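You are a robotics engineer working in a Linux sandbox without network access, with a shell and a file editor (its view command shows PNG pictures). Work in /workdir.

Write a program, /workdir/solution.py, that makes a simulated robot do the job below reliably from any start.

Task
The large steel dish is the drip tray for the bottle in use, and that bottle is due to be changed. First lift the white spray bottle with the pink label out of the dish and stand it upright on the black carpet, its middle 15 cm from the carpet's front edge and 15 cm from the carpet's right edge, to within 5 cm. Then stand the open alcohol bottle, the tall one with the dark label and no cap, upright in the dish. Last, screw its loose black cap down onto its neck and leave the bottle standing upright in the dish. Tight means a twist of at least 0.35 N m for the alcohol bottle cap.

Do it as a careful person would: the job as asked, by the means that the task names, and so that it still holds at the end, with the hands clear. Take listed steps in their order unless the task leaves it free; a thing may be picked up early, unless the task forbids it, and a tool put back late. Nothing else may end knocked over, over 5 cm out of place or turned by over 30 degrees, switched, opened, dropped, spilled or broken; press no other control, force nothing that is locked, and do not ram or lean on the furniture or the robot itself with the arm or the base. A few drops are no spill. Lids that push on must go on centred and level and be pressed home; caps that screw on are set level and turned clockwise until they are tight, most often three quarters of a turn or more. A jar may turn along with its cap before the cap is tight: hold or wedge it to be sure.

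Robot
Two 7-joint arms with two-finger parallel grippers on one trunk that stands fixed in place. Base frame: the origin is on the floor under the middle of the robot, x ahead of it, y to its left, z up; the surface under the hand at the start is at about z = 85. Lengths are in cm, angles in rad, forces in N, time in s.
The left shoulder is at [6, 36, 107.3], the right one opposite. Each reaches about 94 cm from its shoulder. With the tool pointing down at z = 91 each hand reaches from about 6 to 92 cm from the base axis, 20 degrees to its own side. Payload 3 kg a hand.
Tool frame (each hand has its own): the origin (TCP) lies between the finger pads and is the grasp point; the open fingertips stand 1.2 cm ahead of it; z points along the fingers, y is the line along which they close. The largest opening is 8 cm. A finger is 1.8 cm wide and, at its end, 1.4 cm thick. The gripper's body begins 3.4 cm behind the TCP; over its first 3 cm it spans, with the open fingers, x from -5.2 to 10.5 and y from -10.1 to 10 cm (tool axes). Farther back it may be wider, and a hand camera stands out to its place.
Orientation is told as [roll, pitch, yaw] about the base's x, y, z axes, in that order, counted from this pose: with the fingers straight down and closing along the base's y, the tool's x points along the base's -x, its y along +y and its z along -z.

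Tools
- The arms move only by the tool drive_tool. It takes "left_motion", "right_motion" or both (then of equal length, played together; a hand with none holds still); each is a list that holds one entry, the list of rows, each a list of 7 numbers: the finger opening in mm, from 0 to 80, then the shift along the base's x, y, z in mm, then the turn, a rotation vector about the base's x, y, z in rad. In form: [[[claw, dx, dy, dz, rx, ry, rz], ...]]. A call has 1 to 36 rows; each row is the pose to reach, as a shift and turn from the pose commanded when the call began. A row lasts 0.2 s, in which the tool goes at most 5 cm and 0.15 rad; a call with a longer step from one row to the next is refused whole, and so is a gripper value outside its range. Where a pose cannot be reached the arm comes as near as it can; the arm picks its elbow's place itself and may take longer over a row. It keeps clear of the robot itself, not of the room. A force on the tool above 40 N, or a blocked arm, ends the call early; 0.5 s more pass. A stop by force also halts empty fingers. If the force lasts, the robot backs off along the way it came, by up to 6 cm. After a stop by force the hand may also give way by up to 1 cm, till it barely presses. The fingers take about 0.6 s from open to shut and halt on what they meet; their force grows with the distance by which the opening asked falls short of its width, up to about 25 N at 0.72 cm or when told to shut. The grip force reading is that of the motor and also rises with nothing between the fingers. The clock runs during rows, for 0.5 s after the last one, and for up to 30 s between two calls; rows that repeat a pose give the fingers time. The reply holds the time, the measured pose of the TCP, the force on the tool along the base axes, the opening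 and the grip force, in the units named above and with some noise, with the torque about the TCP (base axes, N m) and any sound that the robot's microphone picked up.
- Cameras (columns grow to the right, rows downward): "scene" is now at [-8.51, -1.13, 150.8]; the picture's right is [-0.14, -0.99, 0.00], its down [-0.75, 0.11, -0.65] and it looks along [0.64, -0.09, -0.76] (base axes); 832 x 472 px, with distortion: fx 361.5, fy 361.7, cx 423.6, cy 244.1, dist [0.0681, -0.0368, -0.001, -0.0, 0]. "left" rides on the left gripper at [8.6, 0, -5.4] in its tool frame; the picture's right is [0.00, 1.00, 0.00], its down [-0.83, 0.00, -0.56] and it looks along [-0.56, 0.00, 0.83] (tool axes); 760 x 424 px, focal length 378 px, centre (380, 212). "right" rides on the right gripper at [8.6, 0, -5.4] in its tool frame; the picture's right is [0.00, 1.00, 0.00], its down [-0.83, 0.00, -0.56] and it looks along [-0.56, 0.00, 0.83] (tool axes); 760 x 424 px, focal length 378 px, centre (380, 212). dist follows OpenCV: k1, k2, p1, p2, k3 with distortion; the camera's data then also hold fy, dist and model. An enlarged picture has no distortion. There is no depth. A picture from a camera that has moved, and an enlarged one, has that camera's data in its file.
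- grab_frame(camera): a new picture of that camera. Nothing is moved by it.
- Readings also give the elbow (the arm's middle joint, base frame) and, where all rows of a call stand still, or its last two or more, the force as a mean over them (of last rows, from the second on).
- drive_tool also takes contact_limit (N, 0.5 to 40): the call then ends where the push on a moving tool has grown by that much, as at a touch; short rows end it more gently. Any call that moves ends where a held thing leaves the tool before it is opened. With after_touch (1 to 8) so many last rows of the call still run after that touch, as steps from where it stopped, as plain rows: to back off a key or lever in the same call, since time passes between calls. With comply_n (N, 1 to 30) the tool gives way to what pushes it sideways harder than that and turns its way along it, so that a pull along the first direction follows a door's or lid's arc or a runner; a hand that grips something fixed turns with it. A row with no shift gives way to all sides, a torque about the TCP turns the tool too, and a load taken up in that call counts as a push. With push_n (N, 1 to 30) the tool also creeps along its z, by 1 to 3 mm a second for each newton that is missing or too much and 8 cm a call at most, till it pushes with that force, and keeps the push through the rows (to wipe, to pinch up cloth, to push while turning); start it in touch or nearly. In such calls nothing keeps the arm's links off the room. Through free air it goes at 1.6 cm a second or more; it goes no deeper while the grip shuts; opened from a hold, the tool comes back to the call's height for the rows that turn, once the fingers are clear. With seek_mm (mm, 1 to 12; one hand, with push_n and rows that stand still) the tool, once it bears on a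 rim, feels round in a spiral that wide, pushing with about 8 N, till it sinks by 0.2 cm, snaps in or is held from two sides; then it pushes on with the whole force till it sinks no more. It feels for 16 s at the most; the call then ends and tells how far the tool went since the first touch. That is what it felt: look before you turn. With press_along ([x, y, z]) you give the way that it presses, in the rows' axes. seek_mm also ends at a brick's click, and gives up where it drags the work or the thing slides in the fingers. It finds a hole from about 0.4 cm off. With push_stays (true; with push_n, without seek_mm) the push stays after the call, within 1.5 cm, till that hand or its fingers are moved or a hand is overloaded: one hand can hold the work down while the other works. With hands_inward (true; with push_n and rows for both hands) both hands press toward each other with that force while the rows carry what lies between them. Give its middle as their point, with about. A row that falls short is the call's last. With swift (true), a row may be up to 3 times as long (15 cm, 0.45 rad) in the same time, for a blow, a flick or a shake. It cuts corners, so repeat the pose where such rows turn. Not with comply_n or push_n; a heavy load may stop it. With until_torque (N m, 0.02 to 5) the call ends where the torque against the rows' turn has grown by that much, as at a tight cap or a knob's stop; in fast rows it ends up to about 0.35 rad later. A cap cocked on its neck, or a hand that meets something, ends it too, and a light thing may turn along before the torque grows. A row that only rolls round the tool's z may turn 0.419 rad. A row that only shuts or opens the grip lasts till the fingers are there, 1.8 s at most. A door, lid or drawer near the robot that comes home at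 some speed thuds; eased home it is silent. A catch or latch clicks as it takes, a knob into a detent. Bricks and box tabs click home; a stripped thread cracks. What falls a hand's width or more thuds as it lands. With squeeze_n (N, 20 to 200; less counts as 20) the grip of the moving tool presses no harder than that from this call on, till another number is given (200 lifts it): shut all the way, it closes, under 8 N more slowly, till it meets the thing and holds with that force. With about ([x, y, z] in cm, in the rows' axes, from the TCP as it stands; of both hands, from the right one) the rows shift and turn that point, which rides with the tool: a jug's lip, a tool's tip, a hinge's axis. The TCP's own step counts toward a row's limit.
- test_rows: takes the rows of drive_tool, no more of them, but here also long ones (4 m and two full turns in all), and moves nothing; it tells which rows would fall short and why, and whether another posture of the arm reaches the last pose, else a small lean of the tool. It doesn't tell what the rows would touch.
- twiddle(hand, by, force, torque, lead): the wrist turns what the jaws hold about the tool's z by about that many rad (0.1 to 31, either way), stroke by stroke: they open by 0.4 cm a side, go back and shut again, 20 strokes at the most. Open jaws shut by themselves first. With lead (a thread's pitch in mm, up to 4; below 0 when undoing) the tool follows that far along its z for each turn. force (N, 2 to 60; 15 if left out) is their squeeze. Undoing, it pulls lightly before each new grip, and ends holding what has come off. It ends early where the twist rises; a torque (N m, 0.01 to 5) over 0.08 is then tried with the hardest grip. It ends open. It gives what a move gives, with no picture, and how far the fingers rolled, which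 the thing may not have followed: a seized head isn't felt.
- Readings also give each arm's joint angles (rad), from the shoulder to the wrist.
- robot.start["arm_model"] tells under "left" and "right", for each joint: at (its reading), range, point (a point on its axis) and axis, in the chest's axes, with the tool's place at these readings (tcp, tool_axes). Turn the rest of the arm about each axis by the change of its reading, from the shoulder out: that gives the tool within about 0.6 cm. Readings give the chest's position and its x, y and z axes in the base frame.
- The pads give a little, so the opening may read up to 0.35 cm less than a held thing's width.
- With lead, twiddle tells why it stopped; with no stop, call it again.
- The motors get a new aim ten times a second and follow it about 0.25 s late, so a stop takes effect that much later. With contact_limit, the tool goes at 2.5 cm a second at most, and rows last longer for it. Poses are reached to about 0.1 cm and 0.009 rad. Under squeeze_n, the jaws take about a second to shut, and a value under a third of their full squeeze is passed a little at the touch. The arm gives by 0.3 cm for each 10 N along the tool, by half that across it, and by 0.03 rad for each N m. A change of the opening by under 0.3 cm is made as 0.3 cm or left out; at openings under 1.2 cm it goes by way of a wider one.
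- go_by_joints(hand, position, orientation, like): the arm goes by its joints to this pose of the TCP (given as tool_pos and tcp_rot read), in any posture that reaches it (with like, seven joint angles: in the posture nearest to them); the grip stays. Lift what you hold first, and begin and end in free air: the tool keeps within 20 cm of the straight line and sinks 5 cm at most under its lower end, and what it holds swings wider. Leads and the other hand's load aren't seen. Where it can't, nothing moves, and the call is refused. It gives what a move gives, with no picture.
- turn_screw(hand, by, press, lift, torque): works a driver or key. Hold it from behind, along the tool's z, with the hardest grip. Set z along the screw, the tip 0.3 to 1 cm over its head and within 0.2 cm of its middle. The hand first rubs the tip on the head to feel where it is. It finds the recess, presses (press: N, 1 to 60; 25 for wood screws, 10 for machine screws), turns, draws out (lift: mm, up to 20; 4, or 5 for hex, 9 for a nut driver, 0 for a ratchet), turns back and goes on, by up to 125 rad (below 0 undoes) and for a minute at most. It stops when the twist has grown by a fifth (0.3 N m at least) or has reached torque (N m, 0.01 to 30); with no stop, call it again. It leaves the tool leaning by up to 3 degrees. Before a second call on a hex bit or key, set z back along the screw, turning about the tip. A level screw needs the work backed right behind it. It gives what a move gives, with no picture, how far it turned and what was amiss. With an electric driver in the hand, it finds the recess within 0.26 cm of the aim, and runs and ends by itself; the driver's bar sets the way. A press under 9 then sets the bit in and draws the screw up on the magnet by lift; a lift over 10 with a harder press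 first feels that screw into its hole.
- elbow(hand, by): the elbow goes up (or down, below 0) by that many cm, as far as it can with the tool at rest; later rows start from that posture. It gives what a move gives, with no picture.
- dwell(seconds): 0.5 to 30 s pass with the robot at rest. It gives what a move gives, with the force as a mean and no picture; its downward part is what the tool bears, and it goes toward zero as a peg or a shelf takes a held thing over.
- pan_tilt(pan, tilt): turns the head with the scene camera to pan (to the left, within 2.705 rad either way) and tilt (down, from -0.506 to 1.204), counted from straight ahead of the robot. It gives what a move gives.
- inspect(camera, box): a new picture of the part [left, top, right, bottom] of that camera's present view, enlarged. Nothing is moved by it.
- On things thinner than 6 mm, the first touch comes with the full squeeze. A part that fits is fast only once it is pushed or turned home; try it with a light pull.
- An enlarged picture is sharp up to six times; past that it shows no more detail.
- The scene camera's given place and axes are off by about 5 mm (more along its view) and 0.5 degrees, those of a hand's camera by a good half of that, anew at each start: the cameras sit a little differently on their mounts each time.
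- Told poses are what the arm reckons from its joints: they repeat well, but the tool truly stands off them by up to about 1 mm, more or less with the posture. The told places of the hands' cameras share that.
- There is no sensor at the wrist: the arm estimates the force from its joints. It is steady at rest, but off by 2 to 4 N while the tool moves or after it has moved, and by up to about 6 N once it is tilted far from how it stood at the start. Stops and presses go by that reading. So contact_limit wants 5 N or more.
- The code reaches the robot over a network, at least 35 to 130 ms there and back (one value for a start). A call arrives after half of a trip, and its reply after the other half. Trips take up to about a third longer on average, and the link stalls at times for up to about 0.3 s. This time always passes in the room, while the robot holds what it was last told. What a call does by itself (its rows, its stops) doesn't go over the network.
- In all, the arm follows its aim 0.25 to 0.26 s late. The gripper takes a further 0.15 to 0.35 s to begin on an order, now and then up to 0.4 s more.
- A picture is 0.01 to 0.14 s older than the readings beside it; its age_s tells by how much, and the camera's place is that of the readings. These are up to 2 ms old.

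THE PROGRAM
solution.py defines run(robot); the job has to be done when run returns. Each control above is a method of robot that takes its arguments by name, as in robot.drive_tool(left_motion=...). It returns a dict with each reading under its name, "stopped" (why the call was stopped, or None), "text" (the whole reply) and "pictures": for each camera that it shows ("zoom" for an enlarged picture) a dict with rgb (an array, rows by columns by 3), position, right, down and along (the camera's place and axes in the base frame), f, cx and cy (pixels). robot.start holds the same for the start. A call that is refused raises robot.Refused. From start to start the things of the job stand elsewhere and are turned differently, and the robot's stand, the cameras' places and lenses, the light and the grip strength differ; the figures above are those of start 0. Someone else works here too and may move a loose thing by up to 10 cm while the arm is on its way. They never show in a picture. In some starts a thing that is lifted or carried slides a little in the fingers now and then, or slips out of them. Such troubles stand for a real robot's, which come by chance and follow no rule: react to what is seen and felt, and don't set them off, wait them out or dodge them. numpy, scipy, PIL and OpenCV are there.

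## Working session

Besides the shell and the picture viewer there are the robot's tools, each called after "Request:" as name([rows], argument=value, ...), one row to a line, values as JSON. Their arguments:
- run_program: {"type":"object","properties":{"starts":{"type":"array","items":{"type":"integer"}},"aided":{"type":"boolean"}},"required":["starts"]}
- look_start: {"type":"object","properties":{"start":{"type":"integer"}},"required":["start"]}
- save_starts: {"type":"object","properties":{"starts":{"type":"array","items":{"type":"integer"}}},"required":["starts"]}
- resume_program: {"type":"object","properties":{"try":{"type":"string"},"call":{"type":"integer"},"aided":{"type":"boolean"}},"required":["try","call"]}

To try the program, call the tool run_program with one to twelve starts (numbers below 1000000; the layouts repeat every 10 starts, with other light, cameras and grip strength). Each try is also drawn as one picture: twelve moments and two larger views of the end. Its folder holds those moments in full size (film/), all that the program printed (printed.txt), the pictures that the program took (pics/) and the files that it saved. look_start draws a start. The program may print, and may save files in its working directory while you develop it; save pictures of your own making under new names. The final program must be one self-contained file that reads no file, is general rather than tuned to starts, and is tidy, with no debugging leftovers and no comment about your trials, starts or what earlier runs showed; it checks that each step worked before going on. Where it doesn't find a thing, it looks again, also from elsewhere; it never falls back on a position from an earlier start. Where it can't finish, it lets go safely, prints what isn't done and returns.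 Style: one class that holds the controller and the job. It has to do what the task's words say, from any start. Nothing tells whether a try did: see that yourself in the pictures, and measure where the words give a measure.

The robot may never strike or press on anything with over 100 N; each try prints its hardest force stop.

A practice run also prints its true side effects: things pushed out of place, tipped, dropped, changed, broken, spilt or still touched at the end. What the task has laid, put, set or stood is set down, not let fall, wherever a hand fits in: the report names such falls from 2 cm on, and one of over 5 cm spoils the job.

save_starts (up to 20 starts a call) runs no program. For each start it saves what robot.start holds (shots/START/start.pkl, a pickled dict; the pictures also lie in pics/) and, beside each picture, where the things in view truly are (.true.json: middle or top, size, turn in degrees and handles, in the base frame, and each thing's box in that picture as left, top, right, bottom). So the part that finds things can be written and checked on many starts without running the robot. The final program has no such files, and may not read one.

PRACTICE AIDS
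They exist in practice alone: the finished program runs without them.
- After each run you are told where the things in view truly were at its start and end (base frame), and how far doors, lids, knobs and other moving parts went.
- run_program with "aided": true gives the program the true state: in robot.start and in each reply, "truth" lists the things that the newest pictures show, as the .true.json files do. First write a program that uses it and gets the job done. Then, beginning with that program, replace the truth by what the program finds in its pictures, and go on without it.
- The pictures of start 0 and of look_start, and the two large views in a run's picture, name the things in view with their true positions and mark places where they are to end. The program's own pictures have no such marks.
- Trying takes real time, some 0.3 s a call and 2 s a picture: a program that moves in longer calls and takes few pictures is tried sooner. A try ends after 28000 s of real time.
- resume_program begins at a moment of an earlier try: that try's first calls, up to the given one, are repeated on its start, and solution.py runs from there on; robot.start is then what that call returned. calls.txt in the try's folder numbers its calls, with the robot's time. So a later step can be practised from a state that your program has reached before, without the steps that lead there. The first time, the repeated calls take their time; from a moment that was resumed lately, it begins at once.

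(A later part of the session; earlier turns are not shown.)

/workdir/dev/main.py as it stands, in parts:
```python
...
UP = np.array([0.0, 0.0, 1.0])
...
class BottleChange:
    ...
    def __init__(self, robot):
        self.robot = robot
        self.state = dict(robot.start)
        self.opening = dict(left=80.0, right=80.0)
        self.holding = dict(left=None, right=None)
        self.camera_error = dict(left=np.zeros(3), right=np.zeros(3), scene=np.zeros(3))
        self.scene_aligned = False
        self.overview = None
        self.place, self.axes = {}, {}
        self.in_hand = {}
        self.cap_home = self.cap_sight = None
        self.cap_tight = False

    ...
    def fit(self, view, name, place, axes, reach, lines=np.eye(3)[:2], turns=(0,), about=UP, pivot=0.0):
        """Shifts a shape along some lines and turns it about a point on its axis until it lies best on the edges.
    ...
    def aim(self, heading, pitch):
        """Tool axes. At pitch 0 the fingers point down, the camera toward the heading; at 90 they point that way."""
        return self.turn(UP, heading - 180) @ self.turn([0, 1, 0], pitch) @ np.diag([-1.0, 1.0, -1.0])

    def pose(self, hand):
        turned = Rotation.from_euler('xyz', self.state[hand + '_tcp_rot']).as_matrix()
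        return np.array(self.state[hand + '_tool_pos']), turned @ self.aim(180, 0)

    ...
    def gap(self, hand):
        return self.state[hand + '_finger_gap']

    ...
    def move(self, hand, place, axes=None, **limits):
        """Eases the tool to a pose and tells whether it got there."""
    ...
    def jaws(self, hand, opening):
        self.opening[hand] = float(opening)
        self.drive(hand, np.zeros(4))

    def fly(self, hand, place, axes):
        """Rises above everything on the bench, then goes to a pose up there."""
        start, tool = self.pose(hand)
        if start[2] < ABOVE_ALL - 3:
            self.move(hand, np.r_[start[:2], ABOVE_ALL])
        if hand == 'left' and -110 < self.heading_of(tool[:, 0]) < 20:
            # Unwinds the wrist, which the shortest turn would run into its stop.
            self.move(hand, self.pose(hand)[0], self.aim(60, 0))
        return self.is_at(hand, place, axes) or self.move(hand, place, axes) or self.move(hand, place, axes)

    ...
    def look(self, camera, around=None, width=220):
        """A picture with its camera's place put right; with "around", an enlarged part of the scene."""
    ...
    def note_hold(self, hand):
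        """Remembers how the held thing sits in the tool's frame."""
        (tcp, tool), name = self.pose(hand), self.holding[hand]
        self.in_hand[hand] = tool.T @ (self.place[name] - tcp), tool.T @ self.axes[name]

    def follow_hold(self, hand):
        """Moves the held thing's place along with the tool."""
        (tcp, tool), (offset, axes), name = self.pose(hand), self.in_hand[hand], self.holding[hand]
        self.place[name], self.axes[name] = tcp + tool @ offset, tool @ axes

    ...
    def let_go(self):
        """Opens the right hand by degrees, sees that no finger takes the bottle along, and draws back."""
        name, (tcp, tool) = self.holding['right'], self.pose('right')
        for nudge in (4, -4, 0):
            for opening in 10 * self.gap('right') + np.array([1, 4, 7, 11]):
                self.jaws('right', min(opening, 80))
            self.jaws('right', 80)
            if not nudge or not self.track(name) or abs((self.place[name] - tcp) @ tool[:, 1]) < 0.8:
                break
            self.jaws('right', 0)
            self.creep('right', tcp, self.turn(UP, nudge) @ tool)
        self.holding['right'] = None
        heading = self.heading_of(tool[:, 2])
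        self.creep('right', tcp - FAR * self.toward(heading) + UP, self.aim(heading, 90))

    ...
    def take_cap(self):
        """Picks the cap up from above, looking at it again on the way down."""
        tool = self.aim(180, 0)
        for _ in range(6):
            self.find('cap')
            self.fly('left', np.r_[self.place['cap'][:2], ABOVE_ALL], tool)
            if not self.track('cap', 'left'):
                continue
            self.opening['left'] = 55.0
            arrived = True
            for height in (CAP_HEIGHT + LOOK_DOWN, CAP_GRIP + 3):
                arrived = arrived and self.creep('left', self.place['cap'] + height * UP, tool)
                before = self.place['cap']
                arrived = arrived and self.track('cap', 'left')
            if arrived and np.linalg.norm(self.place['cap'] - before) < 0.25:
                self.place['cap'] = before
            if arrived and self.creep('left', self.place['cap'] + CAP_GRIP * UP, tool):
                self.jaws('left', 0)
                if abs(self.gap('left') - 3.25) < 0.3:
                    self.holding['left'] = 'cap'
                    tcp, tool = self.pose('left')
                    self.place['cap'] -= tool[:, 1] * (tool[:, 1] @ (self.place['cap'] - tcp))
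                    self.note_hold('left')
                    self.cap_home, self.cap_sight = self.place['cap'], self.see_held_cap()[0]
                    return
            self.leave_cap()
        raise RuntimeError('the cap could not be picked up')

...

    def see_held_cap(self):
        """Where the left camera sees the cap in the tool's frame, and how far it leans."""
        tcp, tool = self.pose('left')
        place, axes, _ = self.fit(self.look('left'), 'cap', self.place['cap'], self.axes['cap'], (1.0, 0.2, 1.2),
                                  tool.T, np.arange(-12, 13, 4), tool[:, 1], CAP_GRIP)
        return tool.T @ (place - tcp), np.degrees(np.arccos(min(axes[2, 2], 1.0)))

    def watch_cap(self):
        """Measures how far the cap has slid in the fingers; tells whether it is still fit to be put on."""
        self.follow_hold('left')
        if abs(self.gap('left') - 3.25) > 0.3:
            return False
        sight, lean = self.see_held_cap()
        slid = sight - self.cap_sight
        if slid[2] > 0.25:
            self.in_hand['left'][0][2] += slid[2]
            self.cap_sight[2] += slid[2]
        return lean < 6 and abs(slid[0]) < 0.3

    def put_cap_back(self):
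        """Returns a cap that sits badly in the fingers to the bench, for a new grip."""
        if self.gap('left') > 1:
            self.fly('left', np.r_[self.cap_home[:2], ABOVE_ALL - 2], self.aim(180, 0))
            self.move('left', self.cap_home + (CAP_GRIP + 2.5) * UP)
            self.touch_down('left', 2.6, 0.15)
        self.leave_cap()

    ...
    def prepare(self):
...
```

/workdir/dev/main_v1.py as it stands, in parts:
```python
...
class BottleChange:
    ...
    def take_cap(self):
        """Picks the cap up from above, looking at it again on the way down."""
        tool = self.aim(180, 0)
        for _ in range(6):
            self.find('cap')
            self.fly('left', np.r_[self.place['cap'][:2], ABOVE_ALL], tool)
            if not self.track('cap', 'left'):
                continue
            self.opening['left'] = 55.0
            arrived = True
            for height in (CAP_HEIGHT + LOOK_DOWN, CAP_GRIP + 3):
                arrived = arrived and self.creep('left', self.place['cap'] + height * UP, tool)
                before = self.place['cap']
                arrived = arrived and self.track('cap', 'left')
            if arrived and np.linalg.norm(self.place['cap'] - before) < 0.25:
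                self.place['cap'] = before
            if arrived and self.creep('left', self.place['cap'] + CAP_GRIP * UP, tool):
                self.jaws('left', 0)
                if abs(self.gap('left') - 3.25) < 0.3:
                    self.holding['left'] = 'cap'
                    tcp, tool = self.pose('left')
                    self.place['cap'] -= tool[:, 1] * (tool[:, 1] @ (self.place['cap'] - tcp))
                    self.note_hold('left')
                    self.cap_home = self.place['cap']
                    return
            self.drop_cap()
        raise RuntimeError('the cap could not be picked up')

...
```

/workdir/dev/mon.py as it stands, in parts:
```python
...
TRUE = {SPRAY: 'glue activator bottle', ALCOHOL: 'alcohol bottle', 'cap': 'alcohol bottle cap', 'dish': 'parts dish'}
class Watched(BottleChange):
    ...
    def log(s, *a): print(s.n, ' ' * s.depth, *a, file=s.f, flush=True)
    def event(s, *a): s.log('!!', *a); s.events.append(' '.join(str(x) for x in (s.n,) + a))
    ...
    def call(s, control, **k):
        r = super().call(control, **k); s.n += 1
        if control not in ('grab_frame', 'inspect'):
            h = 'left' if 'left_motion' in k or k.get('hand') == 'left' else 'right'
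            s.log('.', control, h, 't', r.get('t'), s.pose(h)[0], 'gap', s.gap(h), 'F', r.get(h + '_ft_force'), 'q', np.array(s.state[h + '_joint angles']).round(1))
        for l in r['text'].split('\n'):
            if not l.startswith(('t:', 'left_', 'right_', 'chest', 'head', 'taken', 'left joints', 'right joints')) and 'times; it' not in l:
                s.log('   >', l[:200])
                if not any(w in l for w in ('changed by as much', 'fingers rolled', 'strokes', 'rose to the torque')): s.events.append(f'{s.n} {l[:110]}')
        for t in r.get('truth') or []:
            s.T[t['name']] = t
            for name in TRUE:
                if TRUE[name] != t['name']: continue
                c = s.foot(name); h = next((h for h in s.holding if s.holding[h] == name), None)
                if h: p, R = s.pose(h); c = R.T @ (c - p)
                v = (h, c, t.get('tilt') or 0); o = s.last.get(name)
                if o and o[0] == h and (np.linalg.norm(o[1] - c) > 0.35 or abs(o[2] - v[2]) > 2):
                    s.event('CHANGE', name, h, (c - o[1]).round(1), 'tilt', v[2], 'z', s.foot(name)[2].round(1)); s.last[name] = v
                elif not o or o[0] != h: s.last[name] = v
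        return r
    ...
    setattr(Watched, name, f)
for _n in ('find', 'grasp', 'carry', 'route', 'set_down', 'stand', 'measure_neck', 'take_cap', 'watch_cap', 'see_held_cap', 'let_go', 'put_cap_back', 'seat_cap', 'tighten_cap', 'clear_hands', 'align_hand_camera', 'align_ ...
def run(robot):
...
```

View /tmp/m.png

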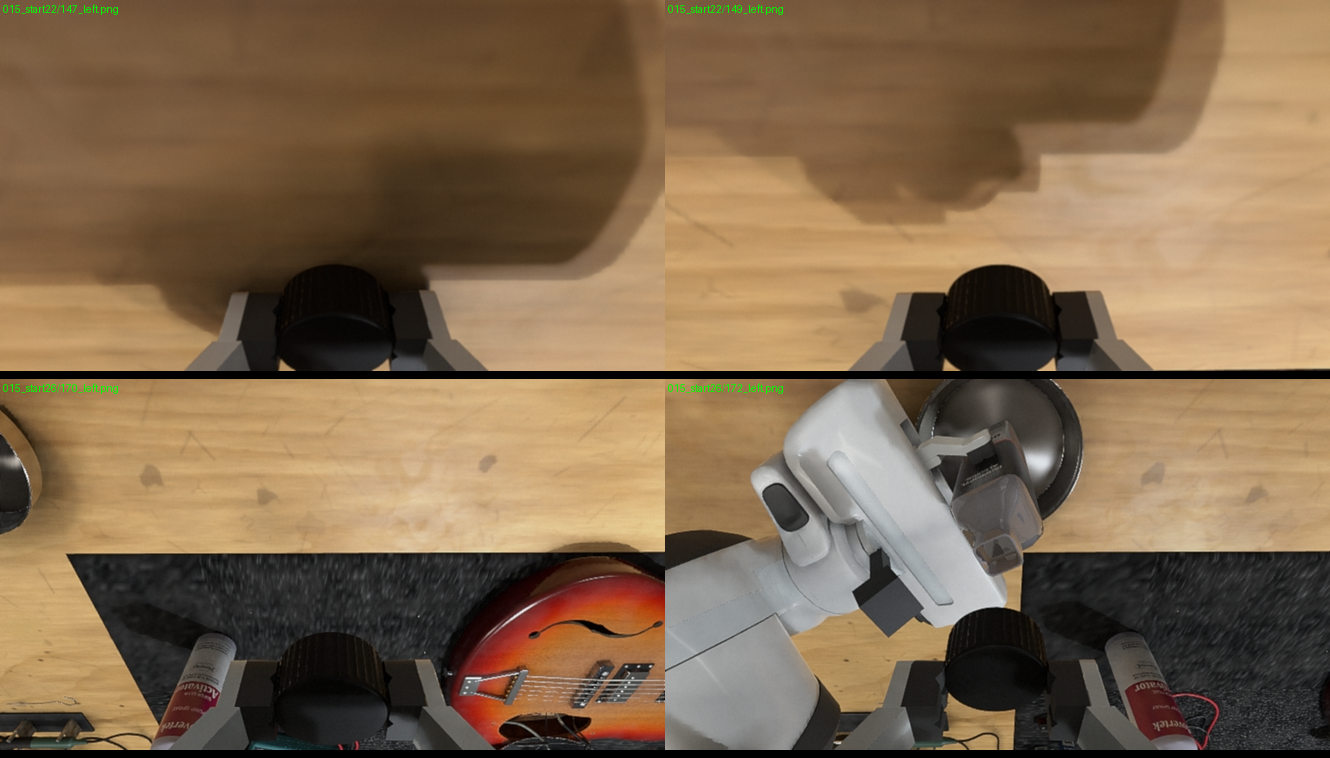

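```bash
cd /workdir; grep -E "fit alcohol|\[ |\] |!!" runs/015_start25/diag.txt | awk '$1>=66' | grep -v -E "see_held|watch_cap|find" | cut -c1-170; echo; awk '$1>=22 && $1<=40' runs/015_start27/diag.txt | cut -c1-130
```

```text
66    fit alcohol bottle [45.79 -7.52 85.  ] yaw 79 lean 0.0 score 0.69 err [-0.01 -0.02  0.  ] cpu 0.2
67    . drive_tool right t 92.8 [ 46.01 -13.55  95.4 ] gap 8.0 F [-1.1, -1.6, 1.8] q [-0.   0.2  0.1  2.5  1.6  1.6  0.4]
68    fit alcohol bottle [45.78 -7.54 85.  ] yaw 79 lean 0.0 score 0.7 err [-0.02 -0.04  0.  ] cpu 0.3
69    . drive_tool right t 96.1 [45.75 -7.62 95.36] gap 8.0 F [-0.3, -1.1, 4.2] q [0.1 0.3 0.1 2.5 1.7 1.5 0.4]
70    . drive_tool right t 98.1 [45.74 -7.57 95.37] gap 4.83 F [-0.5, -1.0, 4.1] q [0.1 0.2 0.1 2.5 1.7 1.5 0.4]
70    [ align_scene_camera alcohol bottle
70    ] align_scene_camera None {'left': array([-0.35, -0.15, -0.11]), 'right': array([-0.41,  0.07,  0.17]), 'scene': array([-0.38,  0.01,  0.  ])}
70   ] grasp None
70   [ carry alcohol bottle
70    [ route alcohol bottle
70    ] route [[46.0, -11.0, 101.0], [46.0, -14.0, 110.0], [45.0, -17.0, 120.0], [45.0, -20.0, 129.0]]
71    fit alcohol bottle [45.74 -7.66 85.19] yaw 79 lean 0.2 score 0.63 err [-0.06 -0.16  0.19] cpu 0.3
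71    fit alcohol bottle [45.74 -7.65 85.2 ] yaw 80 lean 0.2 score 0.58 err [-0.06 -0.15  0.2 ] cpu 0.1
72    . drive_tool right t 101.4 [ 45.75  -7.61 100.9 ] gap 4.83 F [-0.9, 1.4, 0.4] q [0.1 0.1 0.2 2.5 1.7 1.5 0.5]
73    fit alcohol bottle [45.75 -7.65 90.69] yaw 80 lean 0.2 score 0.69 err [ 0.05 -0.15  0.09] cpu 0.3
73    fit alcohol bottle [45.75 -7.64 90.71] yaw 81 lean 0.2 score 0.62 err [ 0.05 -0.14  0.11] cpu 0.1
74    . drive_tool right t 103.8 [ 45.63 -10.74 100.89] gap 4.83 F [1.1, 1.7, 0.7] q [0.  0.2 0.1 2.5 1.5 1.6 0.5]
75    fit alcohol bottle [ 45.65 -10.74  90.61] yaw 90 lean 0.1 score 0.63 err [ 0.05 -0.14  0.11] cpu 0.3
75    fit alcohol bottle [ 45.64 -10.7   90.57] yaw 88 lean 0.1 score 0.56 err [ 0.04 -0.1   0.07] cpu 0.1
76    . drive_tool right t 106.1 [ 45.55 -13.76 100.99] gap 4.83 F [0.3, 1.1, 2.1] q [-0.   0.2  0.1  2.4  1.3  1.7  0.5]
77    fit alcohol bottle [ 45.56 -13.77  90.6 ] yaw 97 lean 0.1 score 0.68 err [ 0.06 -0.07 -0.  ] cpu 0.3
77    fit alcohol bottle [ 45.56 -13.78  90.61] yaw 99 lean 0.1 score 0.62 err [ 0.06 -0.08  0.01] cpu 0.1
78    . drive_tool right t 108.6 [ 45.45 -16.97 101.09] gap 4.83 F [-0.7, 2.3, 1.8] q [-0.1  0.3  0.   2.2  1.1  1.9  0.5]
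79    fit alcohol bottle [ 45.48 -17.02  90.73] yaw 108 lean 0.2 score 0.67 err [ 0.08 -0.12  0.03] cpu 0.3
79    fit alcohol bottle [ 45.48 -17.02  90.73] yaw 108 lean 0.2 score 0.56 err [ 0.08 -0.12  0.03] cpu 0.1
80    . drive_tool right t 111.0 [ 45.25 -20.04 101.03] gap 4.8 F [-1.2, -1.0, 0.5] q [-0.1  0.4  0.   2.1  0.9  2.   0.5]
81    fit alcohol bottle [ 45.28 -20.08  90.63] yaw 118 lean 0.0 score 0.67 err [ 0.08 -0.08 -0.07] cpu 0.3
81    fit alcohol bottle [ 45.28 -20.07  90.63] yaw 117 lean 0.0 score 0.56 err [ 0.08 -0.07 -0.07] cpu 0.1
81   ] carry True
82   fit dish [ 45.26 -20.07  85.  ] yaw 0 lean 0.0 score 0.52 err [ 0.06 -0.07  0.  ] cpu 0.1
82   [ set_down alcohol bottle
83    . drive_tool right t 117.1 [ 45.31 -20.05  96.77] gap 4.8 F [0.1, -0.6, 3.0] q [-0.1  0.5  0.   2.1  0.9  1.9  0.5]
84    fit alcohol bottle [ 45.41 -20.17  86.42] yaw 117 lean 0.6 score 0.64 err [ 0.11 -0.17  0.02] cpu 0.3
84    fit alcohol bottle [ 45.41 -20.17  86.42] yaw 117 lean 0.6 score 0.54 err [ 0.11 -0.17  0.02] cpu 0.1
84   ] set_down None
84   [ let_go
85    . drive_tool right t 119.5 [ 45.3  -20.06  96.78] gap 5.02 F [0.1, -0.7, 2.5] q [-0.1  0.5  0.   2.1  0.9  1.9  0.5]
85    !! CHANGE alcohol bottle right [-0.  -0.  -0.5] tilt 0 z 86.4
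86    . drive_tool right t 121.8 [ 45.3  -20.07  96.77] gap 5.22 F [-0.2, -0.6, 2.4] q [-0.1  0.5  0.   2.1  0.9  1.9  0.5]
87    . drive_tool right t 123.2 [ 45.3  -20.06  96.77] gap 5.5 F [-0.2, -0.6, 2.4] q [-0.1  0.5  0.   2.1  0.9  1.9  0.5]
88    . drive_tool right t 124.6 [ 45.3  -20.06  96.77] gap 5.92 F [-0.1, -0.7, 2.4] q [-0.1  0.5  0.   2.1  0.9  1.9  0.5]
89    . drive_tool right t 126.4 [ 45.3  -20.06  96.77] gap 8.0 F [-0.2, -0.6, 2.4] q [-0.1  0.5  0.   2.1  0.9  1.9  0.5]
90    fit alcohol bottle [ 45.78 -20.5   86.4 ] yaw 15 lean 0.0 score 0.71 err [ 0.08 -0.    0.  ] cpu 0.3
91    . drive_tool right t 131.8 [ 52.21 -28.55  97.72] gap 8.0 F [-0.3, 0.5, 2.6] q [-0.2  0.6 -0.   1.8  0.8  2.1  0.5]
91   ] let_go None
92   fit alcohol bottle [ 45.64 -20.45  86.4 ] yaw 12 lean 0.0 score 0.7 err [-0.06  0.05  0.  ] cpu 0.3
93    fit dish [ 45.27 -20.12  85.  ] yaw 0 lean 0.0 score 0.55 err [ 0.07 -0.12  0.  ] cpu 0.1
93  ] stand None
93  [ grasp alcohol bottle 9.0
94   . drive_tool right t 134.8 [ 52.25 -28.53 115.  ] gap 8.0 F [0.1, 0.8, 1.6] q [-0.2  0.4 -0.   1.8  1.   2.3  0.8]
95   . drive_tool right t 136.6 [ 47.96 -31.27 115.05] gap 8.0 F [1.0, 1.2, 4.8] q [-0.3  0.  -0.1  2.2  1.2  2.   0.8]
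96    fit spray bottle [73.07 -1.86 85.6 ] yaw 0 lean 0.0 score 0.7 err [ 0.07 -0.26  0.05] cpu 0.1
97    fit alcohol bottle [ 45.7  -20.52  86.4 ] yaw 14 lean 0.0 score 0.72 err [-0.   -0.02  0.  ] cpu 0.3
98   . drive_tool right t 145.4 [ 47.91 -31.2   96.4 ] gap 8.0 F [0.0, 0.6, 5.9] q [-0.3  0.4 -0.1  2.2  1.1  1.9  0.4]
99   fit alcohol bottle [ 45.65 -20.4   86.4 ] yaw 12 lean 0.0 score 0.72 err [-0.05  0.1   0.  ] cpu 0.3
100   . drive_tool right t 148.4 [ 46.92 -26.23  95.41] gap 8.0 F [-0.3, -2.2, 3.3] q [-0.2  0.4 -0.   2.3  1.2  1.8  0.4]
101   fit alcohol bottle [ 45.66 -20.48  86.4 ] yaw 14 lean 0.0 score 0.68 err [-0.04  0.02  0.  ] cpu 0.3
102   . drive_tool right t 151.8 [ 45.58 -20.6   95.37] gap 8.0 F [0.2, -2.0, 3.8] q [-0.2  0.3  0.   2.4  1.2  1.7  0.4]
103   . drive_tool right t 153.8 [ 45.6  -20.62  95.38] gap 4.54 F [0.4, -2.1, 3.7] q [-0.2  0.3  0.   2.4  1.2  1.7  0.4]
103   [ align_scene_camera alcohol bottle
103   ] align_scene_camera None {'left': array([-0.35, -0.15, -0.11]), 'right': array([-0.41,  0.07,  0.17]), 'scene': array([-0.38,  0.01,  0.  ])}
103  ] grasp None
103  [ measure_neck
104   . drive_tool left t 159.6 [ 45.56 -20.48 113.03] gap 8.0 F [0.2, 1.3, 0.3] q [ 0.7  0.5  0.4  1.3 -0.2  1.4 -0.4]
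105   . drive_tool left t 164.2 [ 45.54 -20.5  112.99] gap 8.0 F [0.3, -0.1, 0.3] q [ 0.5  0.5  0.6  1.3 -0.3  1.4 -1.9]
106   fit neck [ 45.77 -20.4  104.8 ] yaw 13 lean 0.0 score 0.69 err [ 0.17 -0.    0.  ] cpu 0.1
107   . drive_tool left t 169.0 [ 45.58 -20.52 113.  ] gap 8.0 F [-0.1, 0.3, -0.1] q [ 0.7  0.5  0.4  1.3 -0.2  1.4 -0.4]
108   fit neck [ 45.61 -20.27 104.8 ] yaw 12 lean 0.0 score 0.63 err [0.01 0.13 0.  ] cpu 0.1
109   . drive_tool left t 173.6 [ 45.57 -20.47 113.  ] gap 8.0 F [0.5, -2.1, 0.2] q [ 0.8  0.4  0.2  1.3 -0.1  1.4  1. ]
110   fit neck [ 45.53 -20.38 104.8 ] yaw 12 lean 0.0 score 0.62 err [-0.07  0.12  0.  ] cpu 0.1
110  ] measure_neck None {'left': array([-0.23, -0.15, -0.11]), 'right': array([-0.41,  0.07,  0.17]), 'scene': array([-0.38,  0.01,  0.  ])}
110  [ take_cap
112    fit cap [45.32 14.77 85.  ] yaw 0 lean 0.0 score 0.87 err [ 0.32 -0.23  0.05] cpu 0.1
113   . drive_tool left t 178.5 [ 45.35  14.7  114.98] gap 8.0 F [-1.2, 0.5, 0.7] q [ 0.5 -0.4 -0.   2.2 -0.   1.3  0.5]
114   fit cap [45.2  15.04 85.  ] yaw 0 lean 0.0 score 0.85 err [0.2  0.04 0.05] cpu 0.1
115   . drive_tool left t 187.4 [45.21 15.06 94.9 ] gap 5.5 F [-1.0, 0.9, 1.9] q [ 0.5 -0.1 -0.   2.6 -0.   0.7  0.5]
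116   fit cap [45.08 15.01 85.  ] yaw 0 lean 0.0 score 0.85 err [0.08 0.01 0.05] cpu 0.1
117   . drive_tool left t 190.3 [45.07 15.04 89.44] gap 5.5 F [-2.2, -0.1, 2.9] q [ 0.5  0.  -0.   2.6 -0.   0.5  0.5]
118   fit cap [45.03 15.02 85.  ] yaw 0 lean 0.0 score 0.73 err [0.03 0.02 0.05] cpu 0.1
119   . drive_tool left t 192.3 [45.09 15.02 86.5 ] gap 5.5 F [-0.8, -0.1, 0.9] q [ 0.5  0.1 -0.   2.6  0.   0.5  0.5]
120   . drive_tool left t 194.2 [45.09 15.03 86.51] gap 3.23 F [-0.8, -0.1, 0.9] q [ 0.5  0.1 -0.   2.6  0.   0.5  0.5]
121    fit cap [45.34 15.05 84.79] yaw 0 lean 2.0 score 0.69 err [ 0.34  0.05 -0.26] cpu 0.3
121  ] take_cap None
122  . drive_tool left t 195.6 [45.09 15.04 90.5 ] gap 3.23 F [0.6, -0.7, -0.9] q [ 0.5 -0.  -0.   2.6 -0.   0.6  0.5]
123    fit cap [45.22 15.07 88.82] yaw -1 lean 0.6 score 0.69 err [ 0.22  0.07 -0.13] cpu 0.3
124  . drive_tool left t 199.0 [ 45.07  15.01 113.  ] gap 3.23 F [-1.7, 0.4, 0.1] q [ 0.5 -0.4 -0.   2.3 -0.   1.2  0.5]
125    fit cap [ 45.07  15.01 111.39] yaw 0 lean 1.6 score 0.56 err [ 0.07  0.01 -0.06] cpu 0.4
126  . drive_tool left t 203.7 [ 45.61 -20.45 113.01] gap 3.23 F [-1.0, -0.5, 1.6] q [ 0.8  0.4  0.2  1.3 -0.1  1.4  1. ]
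127    fit cap [ 45.82 -20.44 111.29] yaw 0 lean 2.0 score 0.63 err [ 0.32 -0.04 -0.16] cpu 0.4
127  [ seat_cap
128   . drive_tool left t 207.2 [ 45.64 -20.36 106.75] gap 3.23 F [0.1, -0.6, 1.7] q [ 0.8  0.5  0.2  1.5 -0.1  1.2  1. ]
129   . drive_tool left t 208.2 [ 45.65 -20.34 106.84] gap 3.23 F [0.0, -0.6, 0.6] q [ 0.8  0.5  0.2  1.5 -0.1  1.2  1. ]
130   . drive_tool left t 213.0 [ 45.65 -20.41 105.22] gap 3.23 F [0.4, 1.2, 1.1] q [ 0.8  0.5  0.2  1.5 -0.1  1.2  1. ]
130  ] seat_cap True
130  [ tighten_cap
131   . drive_tool left t 214.6 [ 45.65 -20.42 105.22] gap 4.22 F [0.7, 1.1, 0.6] q [ 0.8  0.5  0.2  1.5 -0.1  1.2  1. ]
132   . twiddle left t 244.2 [ 45.62 -20.51 104.96] gap 4.99 F [-1.0, -0.6, 0.8] q [ 0.6  0.5  0.5  1.5 -0.2  1.2 -0.6]
132  ] tighten_cap True
132  [ clear_hands
133   . drive_tool left t 246.0 [ 45.62 -20.51 104.96] gap 5.5 F [-1.0, -0.6, 0.9] q [ 0.6  0.5  0.5  1.5 -0.2  1.2 -0.6]
134   . drive_tool left t 247.8 [ 45.64 -20.53 115.03] gap 8.0 F [-1.1, -0.5, 0.8] q [ 0.6  0.5  0.5  1.2 -0.2  1.5 -0.6]
135   . drive_tool left t 253.6 [ 48.01  30.01 125.  ] gap 8.0 F [0.7, -3.7, -0.6] q [ 0.1 -0.4  0.1  2.   0.   1.5  0.1]
135   [ let_go
136    . drive_tool right t 255.5 [ 45.62 -20.58  95.38] gap 4.64 F [-0.5, -0.3, 3.3] q [-0.2  0.3  0.   2.4  1.2  1.7  0.4]
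137    . drive_tool right t 256.9 [ 45.62 -20.58  95.38] gap 4.93 F [-0.5, -0.2, 3.2] q [-0.2  0.3  0.   2.4  1.2  1.7  0.4]
138    . drive_tool right t 258.2 [ 45.62 -20.58  95.38] gap 5.25 F [-0.5, -0.3, 3.3] q [-0.2  0.3  0.   2.4  1.2  1.7  0.4]
139    . drive_tool right t 260.1 [ 45.62 -20.59  95.38] gap 5.63 F [-0.5, -0.3, 3.3] q [-0.2  0.3  0.   2.4  1.2  1.7  0.4]
140    . drive_tool right t 261.9 [ 45.62 -20.58  95.38] gap 8.0 F [-0.5, -0.4, 3.3] q [-0.2  0.3  0.   2.4  1.2  1.7  0.4]
141    fit alcohol bottle [ 45.68 -20.48  86.4 ] yaw 14 lean 0.0 score 0.44 err [ 0.08 -0.08  0.  ] cpu 0.3
142    . drive_tool right t 267.3 [ 47.98 -31.36  96.36] gap 8.0 F [-0.1, 0.8, 2.9] q [-0.3  0.4 -0.1  2.2  1.1  1.9  0.4]
142   ] let_go None
143   . drive_tool right t 269.9 [ 47.91 -31.34 115.03] gap 8.0 F [0.5, -0.2, 3.7] q [-0.3  0.  -0.1  2.2  1.2  2.   0.8]
144   . drive_tool right t 271.7 [ 50.05 -37.96 117.93] gap 8.0 F [0.4, 0.8, 3.1] q [-0.3  0.3 -0.1  1.7  0.9  2.4  0.8]
144  ] clear_hands None

22    . drive_tool right t 28.1 [ 40.18 -20.22  96.84] gap 8.0 F [-1.0, -0.9, 1.0] q [ 0.   0.3 -0.1  2.4  1.   1.9  0.4]
23    . drive_tool right t 29.9 [ 40.2  -20.21  96.85] gap 5.5 F [-0.6, -0.7, 1.1] q [ 0.   0.3 -0.1  2.4  1.   1.9  0.4]
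23    [ align_scene_camera spray bottle
24     fit spray bottle [ 41.89 -19.42  86.4 ] yaw 0 lean 0.0 score 0.52 err [ 1.79  0.68 -0.05] cpu 0.1
24    ] align_scene_camera None {'left': array([ 0.03,  0.16, -0.21]), 'right': array([ 0.16, -0.17, -0.39]), 'scene': array([1.73
24   ] grasp None
24   [ carry spray bottle
24    [ route spray bottle
24    ] route [[44.0, -18.0, 116.0], [47.0, -15.0, 113.0], [50.0, -13.0, 109.0], [54.0, -11.0, 106.0], [57.0, -8.0, 102.0], [60.0,
25    fit spray bottle [ 40.1  -20.03  86.38] yaw 0 lean 0.6 score 0.54 err [-0.    0.07 -0.07] cpu 0.3
26    . drive_tool right t 33.3 [ 40.16 -20.2  101.11] gap 5.48 F [-1.9, -0.6, -2.5] q [ 0.   0.2 -0.1  2.4  1.   1.9  0.5]
26    !! CHANGE spray bottle right [-3.3  0.1  0. ] tilt 0 z 87.4
27    fit spray bottle [ 40.09 -20.14  87.43] yaw 0 lean 0.3 score 0.54 err [-0.01 -0.04 -0.02] cpu 0.4
27   ] carry False
27   [ set_down spray bottle
28    . drive_tool right t 35.9 [ 40.24 -20.22 100.08] gap 5.48 F [0.5, -1.7, 0.9] q [ 0.   0.2 -0.1  2.4  1.   1.9  0.4]
28       > stopped in row 7 (right hand): the force on the tool changed by as much as was asked; the commanded pose now lies on th
29    fit spray bottle [ 40.21 -20.21  86.39] yaw 0 lean 0.1 score 0.5 err [ 0.01 -0.11 -0.06] cpu 0.3
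29   ] set_down None
29   [ let_go
30    . drive_tool right t 38.1 [ 40.22 -20.23 100.08] gap 5.59 F [0.1, -1.7, 1.3] q [ 0.   0.2 -0.1  2.4  1.   1.9  0.4]
31    . drive_tool right t 39.5 [ 40.22 -20.23 100.08] gap 5.88 F [0.5, -1.5, 1.3] q [ 0.   0.2 -0.1  2.4  1.   1.9  0.4]
32    . drive_tool right t 40.9 [ 40.22 -20.22 100.08] gap 6.19 F [0.4, -1.4, 1.4] q [ 0.   0.2 -0.1  2.4  1.   1.9  0.4]
33    . drive_tool right t 42.3 [ 40.22 -20.23 100.08] gap 6.59 F [0.3, -1.5, 1.3] q [ 0.   0.2 -0.1  2.4  1.   1.9  0.4]
34    . drive_tool right t 43.8 [ 40.22 -20.23 100.08] gap 7.98 F [0.5, -1.4, 1.3] q [ 0.   0.2 -0.1  2.4  1.   1.9  0.4]
35    fit spray bottle [ 40.16 -20.23  86.4 ] yaw 0 lean 0.0 score 0.52 err [ 0.06 -0.03  0.05] cpu 0.1
36    . drive_tool right t 49.1 [ 45.68 -29.79 101.09] gap 7.98 F [-2.5, -1.2, -2.2] q [-0.1  0.4 -0.2  2.1  0.9  2.1  0.4]
36   ] let_go None
37   fit spray bottle [ 40.12 -20.33  86.4 ] yaw 0 lean 0.0 score 0.57 err [ 0.02 -0.13  0.05] cpu 0.1
37   [ find dish
38    fit dish [ 39.82 -20.02  85.  ] yaw 0 lean 0.0 score 0.53 err [-0.38 -0.02  0.  ] cpu 0.1
38   ] find None
38   [ grasp spray bottle 10.4
39    . drive_tool right t 51.4 [ 45.62 -29.83  97.86] gap 7.98 F [0.2, -0.7, -2.2] q [-0.1  0.4 -0.2  2.1  0.9  2.   0.4]
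40    fit spray bottle [ 40.14 -20.35  86.4 ] yaw 0 lean 0.0 score 0.63 err [ 0.04 -0.15  0.05] cpu 0.1
```

```bash
cd /workdir/dev; python - <<'EOF'
s = open('main.py').read()
def rep(a, b, n=1):
    global s
    assert s.count(a) >= 1, a
    s = s.replace(a, b, n)
a = s.index("    def see_held_cap(self):"); b = s.index("    def put_cap_back(self):")
s = s[:a] + '''    def watch_cap(self):
        """Measures how far the cap has slid in the fingers; tells whether they still have it."""
        self.follow_hold('left')
        if abs(self.gap('left') - 3.25) > 0.3:
            return False
        place, _, _ = self.fit(self.look('left'), 'cap', self.place['cap'] - 0.6 * UP, self.axes['cap'], 0.9, UP[None])
        if self.place['cap'][2] - place[2] > 0.25:
            self.place['cap'] = place
            self.note_hold('left')
        return True

''' + s[b:]
rep("self.cap_home, self.cap_sight = self.place['cap'], self.see_held_cap()[0]", "self.cap_home = self.place['cap']")
rep("self.cap_home = self.cap_sight = None", "self.cap_home = None")
rep('''    def fly(self, hand''', '''    def release(self, hand, opening):
        """Opens the jaws by degrees, so that the pads come off without a jolt."""
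        for step in 10 * self.gap(hand) + np.array([1, 4, 7, 11]):
            self.jaws(hand, min(step, opening))
        self.jaws(hand, opening)

    def fly(self, hand''')
rep('''            for opening in 10 * self.gap('right') + np.array([1, 4, 7, 11]):
                self.jaws('right', min(opening, 80))
            self.jaws('right', 80)
''', '''            self.release('right', 80)
''')
open('main.py', 'w').write(s)
m = open('mon.py').read()
m = m.replace("'see_held_cap', ", "").replace("'taken', ", "'taken', 'stops so far', ")
m = m.replace("""            s.T[t['name']] = t
""", """            s.T[t['name']] = t
            if t['name'] not in TRUE.values() and 'button' not in t['name'] and 'lead' not in t['name'] and sum(u['name'] == t['name'] for u in r['truth']) == 1:
                c = np.array(t.get('centre', t.get('top')), float); o = s.last.get(t['name'])
                if o is not None and np.linalg.norm(o - c) > 2: s.event('OTHER', t['name'], o, c)
                s.last[t['name']] = c
""")
open('mon.py', 'w').write(m)
EOF
cat > e2.py <<'EOF'
def run(robot):
    w = Watched(robot)
    try:
        w.prepare()
        for k in range(5):
            w.take_cap()
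            start = w.pose('left')[0]; above = np.r_[w.place['dish'][:2] + [0, 9], 113]
            for place in (start + 4 * UP, np.r_[start[:2], 113], above):
                w.move('left', place, w.aim(180, 0))
                ok = w.watch_cap()
                if not ok: break
            if not ok:
                w.look('scene'); w.event('LOST', w.gap('left'), w.T['alcohol bottle cap'])
            w.put_cap_back()
    except Exception: s = traceback.format_exc(); w.log(s); print(s[-200:])
    open('events.txt', 'w').write('\n'.join(w.events) + f'\n{w.n} calls t={w.state["t"]}\n')
EOF
cat main.py mon.py e2.py > ../solution.py
```

```text
(no output)
```

Request:
run_program(starts=[10,26,27,22,23,25], aided=true)

```text
start 10: the program ran to its end; ended at 221 s after 121 calls; force stops 0; side effects: none; picture: runs/016_start10/film.png
truly, at the start (base frame, cm): glue activator bottle middle [35.2, -20.0, 95.6], turned -90.0 degrees; black bench carpet top [64.0, 5.0, 85.6], turned -90.0 degrees; alcohol bottle middle [33.6, 2.9, 94.2], turned 76.0 degrees; parts dish top [35.2, -20.0, 86.4], turned -90.0 degrees; activator spray button middle [35.2, -20.0, 105.9], slid to -0.0 (shut 0.0, open 0.4); cored solder wire middle [77.7, -34.9, 85.1], turned -87.0 degrees; steel parts dish middle [35.2, -20.0, 87.1], turned -90.0 degrees; soldering iron middle [83.5, -37.8, 88.9], turned -90.0 degrees; grey jack lead middle [78.5, 45.5, 89.4]; thin ground lead middle [77.0, 50.2, 88.4]; test lead middle [85.5, 14.9, 86.3]; soldering iron cradle middle [83.5, -39.7, 87.3], turned -90.0 degrees; wired control plate middle [84.6, 50.3, 94.1], turned -84.0 degrees; braided pickup lead middle [77.3, 53.0, 88.9]; test lead plug middle [91.7,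 15.8, 88.8], turned -110.0 degrees; test lead plug middle [92.2, 17.1, 88.8], turned -110.0 degrees
truly, at the end (base frame, cm): glue activator bottle middle [35.2, -20.0, 95.6], turned -90.0 degrees; black bench carpet top [64.0, 5.0, 85.6], turned -90.0 degrees; alcohol bottle middle [33.6, 2.8, 94.2], turned 75.0 degrees; parts dish top [35.2, -20.0, 86.4], turned -90.0 degrees; activator spray button middle [35.2, -20.0, 105.9], slid to -0.0 (shut 0.0, open 0.4); alcohol bottle cap middle [35.1, 15.1, 85.8], turned -102.0 degrees; steel parts dish middle [35.2, -20.0, 87.1], turned -90.0 degrees
truly, parts that move: activator spray button slides from 0 (shut) to 4 (open) mm: -0 at the start, -0 to -0 on the way, -0 at the end

start 26: the program ran to its end; ended at 221 s after 121 calls; force stops 1, the hardest at 40 N; side effects: none; picture: runs/016_start26/film.png
truly, at the start (base frame, cm): glue activator bottle middle [40.2, -25.0, 95.6], turned -90.0 degrees; black bench carpet top [69.0, 0.0, 85.6], turned -90.0 degrees; alcohol bottle middle [39.6, -4.7, 94.2], turned 60.0 degrees; parts dish top [40.2, -25.0, 86.4], turned -90.0 degrees; activator spray button middle [40.2, -25.0, 105.9], slid to -0.0 (shut 0.0, open 0.4); steel parts dish middle [40.2, -25.0, 87.1], turned -90.0 degrees; alcohol bottle cap middle [40.0, 10.0, 85.8], turned -90.0 degrees
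truly, at the end (base frame, cm): glue activator bottle middle [40.2, -25.0, 95.6], turned -90.0 degrees; black bench carpet top [69.0, 0.0, 85.6], turned -90.0 degrees; alcohol bottle middle [39.6, -4.7, 94.2], turned 60.0 degrees; parts dish top [40.2, -25.0, 86.4], turned -90.0 degrees; activator spray button middle [40.2, -25.0, 105.9], slid to -0.0 (shut 0.0, open 0.4); alcohol bottle cap middle [40.0, 9.6, 85.8], turned -102.0 degrees; steel parts dish middle [40.2, -25.0, 87.1], turned -90.0 degrees
truly, parts that move: activator spray button slides from 0 (shut) to 4 (open) mm: -0 at the start, -0 to -0 on the way, -0 at the end

start 27: the program ran to its end; ended at 80 s after 49 calls; force stops 0; side effects: none; picture: runs/016_start27/film.png
truly, at the start (base frame, cm): glue activator bottle middle [40.2, -20.0, 95.6], turned -90.0 degrees; black bench carpet top [69.0, 5.0, 85.6], turned -90.0 degrees; alcohol bottle middle [40.1, 8.9, 94.2], turned -16.0 degrees; parts dish top [40.2, -20.0, 86.4], turned -90.0 degrees; activator spray button middle [40.2, -20.0, 105.9], slid to -0.0 (shut 0.0, open 0.4); alcohol bottle cap middle [40.0, 15.0, 85.8], turned -90.0 degrees; steel parts dish middle [40.2, -20.0, 87.1], turned -90.0 degrees; cored solder wire middle [82.6, -34.9, 85.1], turned -87.0 degrees; soldering iron middle [88.5, -37.8, 88.9], turned -90.0 degrees
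truly, at the end (base frame, cm): glue activator bottle middle [40.2, -20.0, 95.6], turned -90.0 degrees; black bench carpet top [69.0, 5.0, 85.6], turned -90.0 degrees; alcohol bottle middle [40.0, 8.9, 94.2], turned -14.0 degrees; parts dish top [40.2, -20.0, 86.4], turned -90.0 degrees; activator spray button middle [40.2, -20.0, 105.9], slid to -0.0 (shut 0.0, open 0.4); alcohol bottle cap middle [40.0, 15.0, 85.8], turned -90.0 degrees; steel parts dish middle [40.2, -20.0, 87.1], turned -90.0 degrees
truly, parts that move: activator spray button slides from 0 (shut) to 4 (open) mm: -0 at the start, -0 to -0 on the way, -0 at the end
              ~~~~~~~~~~~~~~~~~~~~~~~~~~~^^^^^^^^^^^^
  File "solution.py", line 667, in take_cap
    raise RuntimeError('the cap could not be picked up')
RuntimeError: the cap could not be picked up

start 22: the program ran to its end; ended at 213 s after 117 calls; force stops 0; side effects: none; picture: runs/016_start22/film.png
truly, at the start (base frame, cm): glue activator bottle middle [40.2, -20.0, 95.6], turned -90.0 degrees; black bench carpet top [69.0, 5.0, 85.6], turned -90.0 degrees; alcohol bottle middle [41.8, -1.4, 94.2], turned -106.0 degrees; parts dish top [40.2, -20.0, 86.4], turned -90.0 degrees; activator spray button middle [40.2, -20.0, 105.9], slid to -0.0 (shut 0.0, open 0.4); steel parts dish middle [40.2, -20.0, 87.1], turned -90.0 degrees; alcohol bottle cap middle [40.0, 15.0, 85.8], turned -90.0 degrees; grey jack lead middle [83.5, 45.5, 89.4]
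truly, at the end (base frame, cm): glue activator bottle middle [40.2, -20.0, 95.6], turned -90.0 degrees; black bench carpet top [69.0, 5.0, 85.6], turned -90.0 degrees; alcohol bottle middle [41.8, -1.4, 94.2], turned -106.0 degrees; parts dish top [40.2, -20.0, 86.4], turned -90.0 degrees; activator spray button middle [40.2, -20.0, 105.9], slid to -0.0 (shut 0.0, open 0.4); alcohol bottle cap middle [40.1, 14.8, 85.8], turned -102.0 degrees; steel parts dish middle [40.2, -20.0, 87.1], turned -90.0 degrees
truly, parts that move: activator spray button slides from 0 (shut) to 4 (open) mm: -0 at the start, -0 to -0 on the way, -0 at the end

start 23: the program ran to its end; ended at 222 s after 117 calls; force stops 0; side effects: none; picture: runs/016_start23/film.png
truly, at the start (base frame, cm): glue activator bottle middle [35.2, -20.0, 95.6], turned -90.0 degrees; black bench carpet top [64.0, 5.0, 85.6], turned -90.0 degrees; alcohol bottle middle [34.2, 1.3, 94.2], turned -150.0 degrees; parts dish top [35.2, -20.0, 86.4], turned -90.0 degrees; activator spray button middle [35.2, -20.0, 105.9], slid to -0.0 (shut 0.0, open 0.4)
truly, at the end (base frame, cm): glue activator bottle middle [35.2, -20.0, 95.6], turned -90.0 degrees; black bench carpet top [64.0, 5.0, 85.6], turned -90.0 degrees; alcohol bottle middle [34.2, 1.3, 94.2], turned -150.0 degrees; parts dish top [35.2, -20.0, 86.4], turned -90.0 degrees; activator spray button middle [35.2, -20.0, 105.9], slid to -0.0 (shut 0.0, open 0.4); alcohol bottle cap middle [35.1, 15.0, 85.8], turned -79.0 degrees; steel parts dish middle [35.2, -20.0, 87.1], turned -90.0 degrees
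truly, parts that move: activator spray button slides from 0 (shut) to 4 (open) mm: -0 at the start, -0 to -0 on the way, -0 at the end

start 25: the program ran to its end; ended at 219 s after 118 calls; force stops 0; side effects: none; picture: runs/016_start25/film.png
truly, at the start (base frame, cm): glue activator bottle middle [45.2, -20.0, 95.6], turned -90.0 degrees; black bench carpet top [74.0, 5.0, 85.6], turned -90.0 degrees; alcohol bottle middle [45.8, -7.5, 94.2], turned 170.0 degrees; parts dish top [45.2, -20.0, 86.4], turned -90.0 degrees; activator spray button middle [45.2, -20.0, 105.9], slid to -0.0 (shut 0.0, open 0.4); alcohol bottle cap middle [45.0, 15.0, 85.8], turned -90.0 degrees; steel parts dish middle [45.2, -20.0, 87.1], turned -90.0 degrees
truly, at the end (base frame, cm): glue activator bottle middle [45.2, -20.0, 95.6], turned -90.0 degrees; black bench carpet top [74.0, 5.0, 85.6], turned -90.0 degrees; alcohol bottle middle [45.8, -7.5, 94.2], turned 170.0 degrees; parts dish top [45.2, -20.0, 86.4], turned -90.0 degrees; activator spray button middle [45.2, -20.0, 105.9], slid to -0.0 (shut 0.0, open 0.4); alcohol bottle cap middle [45.1, 15.9, 85.8], turned -89.0 degrees; steel parts dish middle [45.2, -20.0, 87.1], turned -90.0 degrees
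truly, parts that move: activator spray button slides from 0 (shut) to 4 (open) mm: -0 at the start, -0 to -0 on the way, -0 at the end
```

```bash
cd /workdir; for d in runs/016_*; do echo "== $d"; grep -v -E "put_cap" $d/events.txt | cut -c1-250; done
```

```text
== runs/016_start10
22 take_cap ()
44 take_cap ()
66 take_cap ()
88 take_cap ()
110 take_cap ()
121 calls t=221.2
== runs/016_start22
22 take_cap ()
43 take_cap ()
64 take_cap ()
85 take_cap ()
106 take_cap ()
116 CHANGE cap left [-0.   0.4  0.2] tilt 0 z 85.0
117 calls t=212.9
== runs/016_start23
22 take_cap ()
32 CHANGE cap left [ 0.   0.3 -0.1] tilt 0 z 85.0
43 take_cap ()
64 take_cap ()
85 take_cap ()
106 take_cap ()
117 calls t=221.6
== runs/016_start25
22 take_cap ()
43 take_cap ()
53 CHANGE cap left [-0.   0.8 -0. ] tilt 0 z 85.0
65 take_cap ()
86 take_cap ()
107 take_cap ()
118 calls t=219.2
== runs/016_start26
22 take_cap ()
44 take_cap ()
53 stopped in row 18 (left hand): the force on the tool passed its limit at 40 N (the readings are from after the
66 take_cap ()
71 CHANGE cap left [-0.  -0.   0.4] tilt 0 z 111.0
88 take_cap ()
110 take_cap ()
121 calls t=220.6
== runs/016_start27

49 calls t=79.7
```

```bash
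cd /workdir; awk '$1>=42 && $1<=56' runs/016_start26/diag.txt | cut -c1-260; awk '$1>=50 && $1<=56' runs/016_start25/diag.txt | cut -c1-160; sed -n 50,56p runs/016_start26/calls.txt | cut -c1-200
```

```text
42   fit cap [39.98  9.92 85.  ] yaw 0 lean 0.0 score 0.8 err [-0.02  0.02  0.05] cpu 0.1
43   . drive_tool left t 69.0 [39.93  9.87 86.46] gap 5.48 F [1.5, 0.0, 0.4] q [ 0.3  0.1  0.4  2.6 -0.1  0.4  0.7]
44   . drive_tool left t 70.8 [39.93  9.87 86.46] gap 3.19 F [1.6, -0.1, 0.3] q [ 0.3  0.1  0.4  2.6 -0.1  0.4  0.7]
44  ] take_cap None
45  . drive_tool left t 71.9 [39.89  9.79 90.47] gap 3.19 F [0.1, 0.6, -1.7] q [ 0.3 -0.1  0.4  2.6  0.   0.6  0.6]
45  [ watch_cap
46   fit cap [39.91  9.79 89.1 ] yaw 0 lean 0.0 score 0.5 err [ 0.01 -0.01  0.05] cpu 0.1
46  ] watch_cap True
47  . drive_tool left t 75.1 [ 39.97   9.94 112.99] gap 3.19 F [1.3, -0.9, -1.9] q [ 0.3 -0.4  0.3  2.3  0.1  1.2  0.5]
47  [ watch_cap
48   fit cap [ 39.99   9.94 111.55] yaw 0 lean 0.0 score 0.48 err [-0.01  0.04  0.  ] cpu 0.1
48  ] watch_cap True
49  . drive_tool left t 78.5 [ 41.02 -15.16 112.96] gap 3.19 F [1.0, 0.1, -1.6] q [ 0.5  0.2  0.6  1.7 -0.1  1.3  1. ]
49  [ watch_cap
50   fit cap [ 41.04 -15.16 111.63] yaw 0 lean 0.1 score 0.5 err [-0.06  0.04  0.08] cpu 0.1
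50  ] watch_cap True
50  [ put_cap_back
51   . drive_tool left t 82.0 [ 39.97   9.93 113.03] gap 3.19 F [0.7, 0.0, -1.2] q [ 0.3 -0.4  0.3  2.3  0.1  1.2  0.5]
52   . drive_tool left t 85.2 [39.97  9.83 88.95] gap 3.19 F [1.2, -0.1, 0.1] q [ 0.3 -0.   0.4  2.6  0.   0.5  0.6]
53   . drive_tool left t 89.5 [39.93  9.8  86.45] gap 3.19 F [0.9, -0.5, -0.7] q [ 0.3  0.1  0.4  2.6 -0.1  0.4  0.7]
53      > stopped in row 18 (left hand): the force on the tool passed its limit at 40 N (the readings are from after the stop); the commanded pose is now the measured one
54   . drive_tool left t 91.3 [39.93  9.8  86.45] gap 5.48 F [0.9, -0.4, -0.7] q [ 0.3  0.1  0.4  2.6 -0.1  0.4  0.7]
55   . drive_tool left t 94.9 [ 39.95   9.84 114.98] gap 7.97 F [0.3, -1.0, -1.8] q [ 0.3 -0.4  0.3  2.3  0.1  1.3  0.5]
55  ] put_cap_back None
55  [ take_cap
55   [ find cap
56    fit cap [ 40.69 -16.23  85.  ] yaw 0 lean 0.0 score 0.11 err [  0.69 -26.13   0.05] cpu 0.1
50   . drive_tool left t 81.5 [ 45.    14.99 113.02] gap 3.2 F [-0.7, -0.5, 0.2] q [ 0.2 -0.4  0.2  2.3  0.1  1.2  0.4]
51   . drive_tool left t 84.7 [45.06 14.98 88.94] gap 3.2 F [0.0, -0.4, 1.8] q [ 0.2  0.   0.3  2.6 -0.   0.5  0.5]
52   . drive_tool left t 88.9 [45.1  14.95 86.4 ] gap 3.2 F [-1.6, -1.2, 5.6] q [ 0.2  0.1  0.3  2.6 -0.1  0.5  0.5]
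53   . drive_tool left t 90.7 [45.1  14.93 86.31] gap 5.5 F [-0.8, -1.4, 1.4] q [ 0.2  0.1  0.3  2.6 -0.1  0.5  0.5]
53   !! CHANGE cap left [-0.   0.8 -0. ] tilt 0 z 85.0
54   . drive_tool left t 94.3 [ 45.13  14.98 114.99] gap 8.0 F [2.2, 0.2, 0.0] q [ 0.2 -0.4  0.2  2.2  0.1  1.3  0.4]
54  ] put_cap_back None
54  [ take_cap
54   [ find cap
55    fit cap [ 46.47 -11.53  85.  ] yaw 0 lean 0.0 score 0.19 err [  1.37 -27.33   0.05] cpu 0.2
50 78.6 s grab_frame
51 82.0 s drive_tool
52 85.2 s drive_tool
53 89.5 s drive_tool
54 91.3 s drive_tool
55 94.9 s drive_tool
56 95.0 s inspect
```

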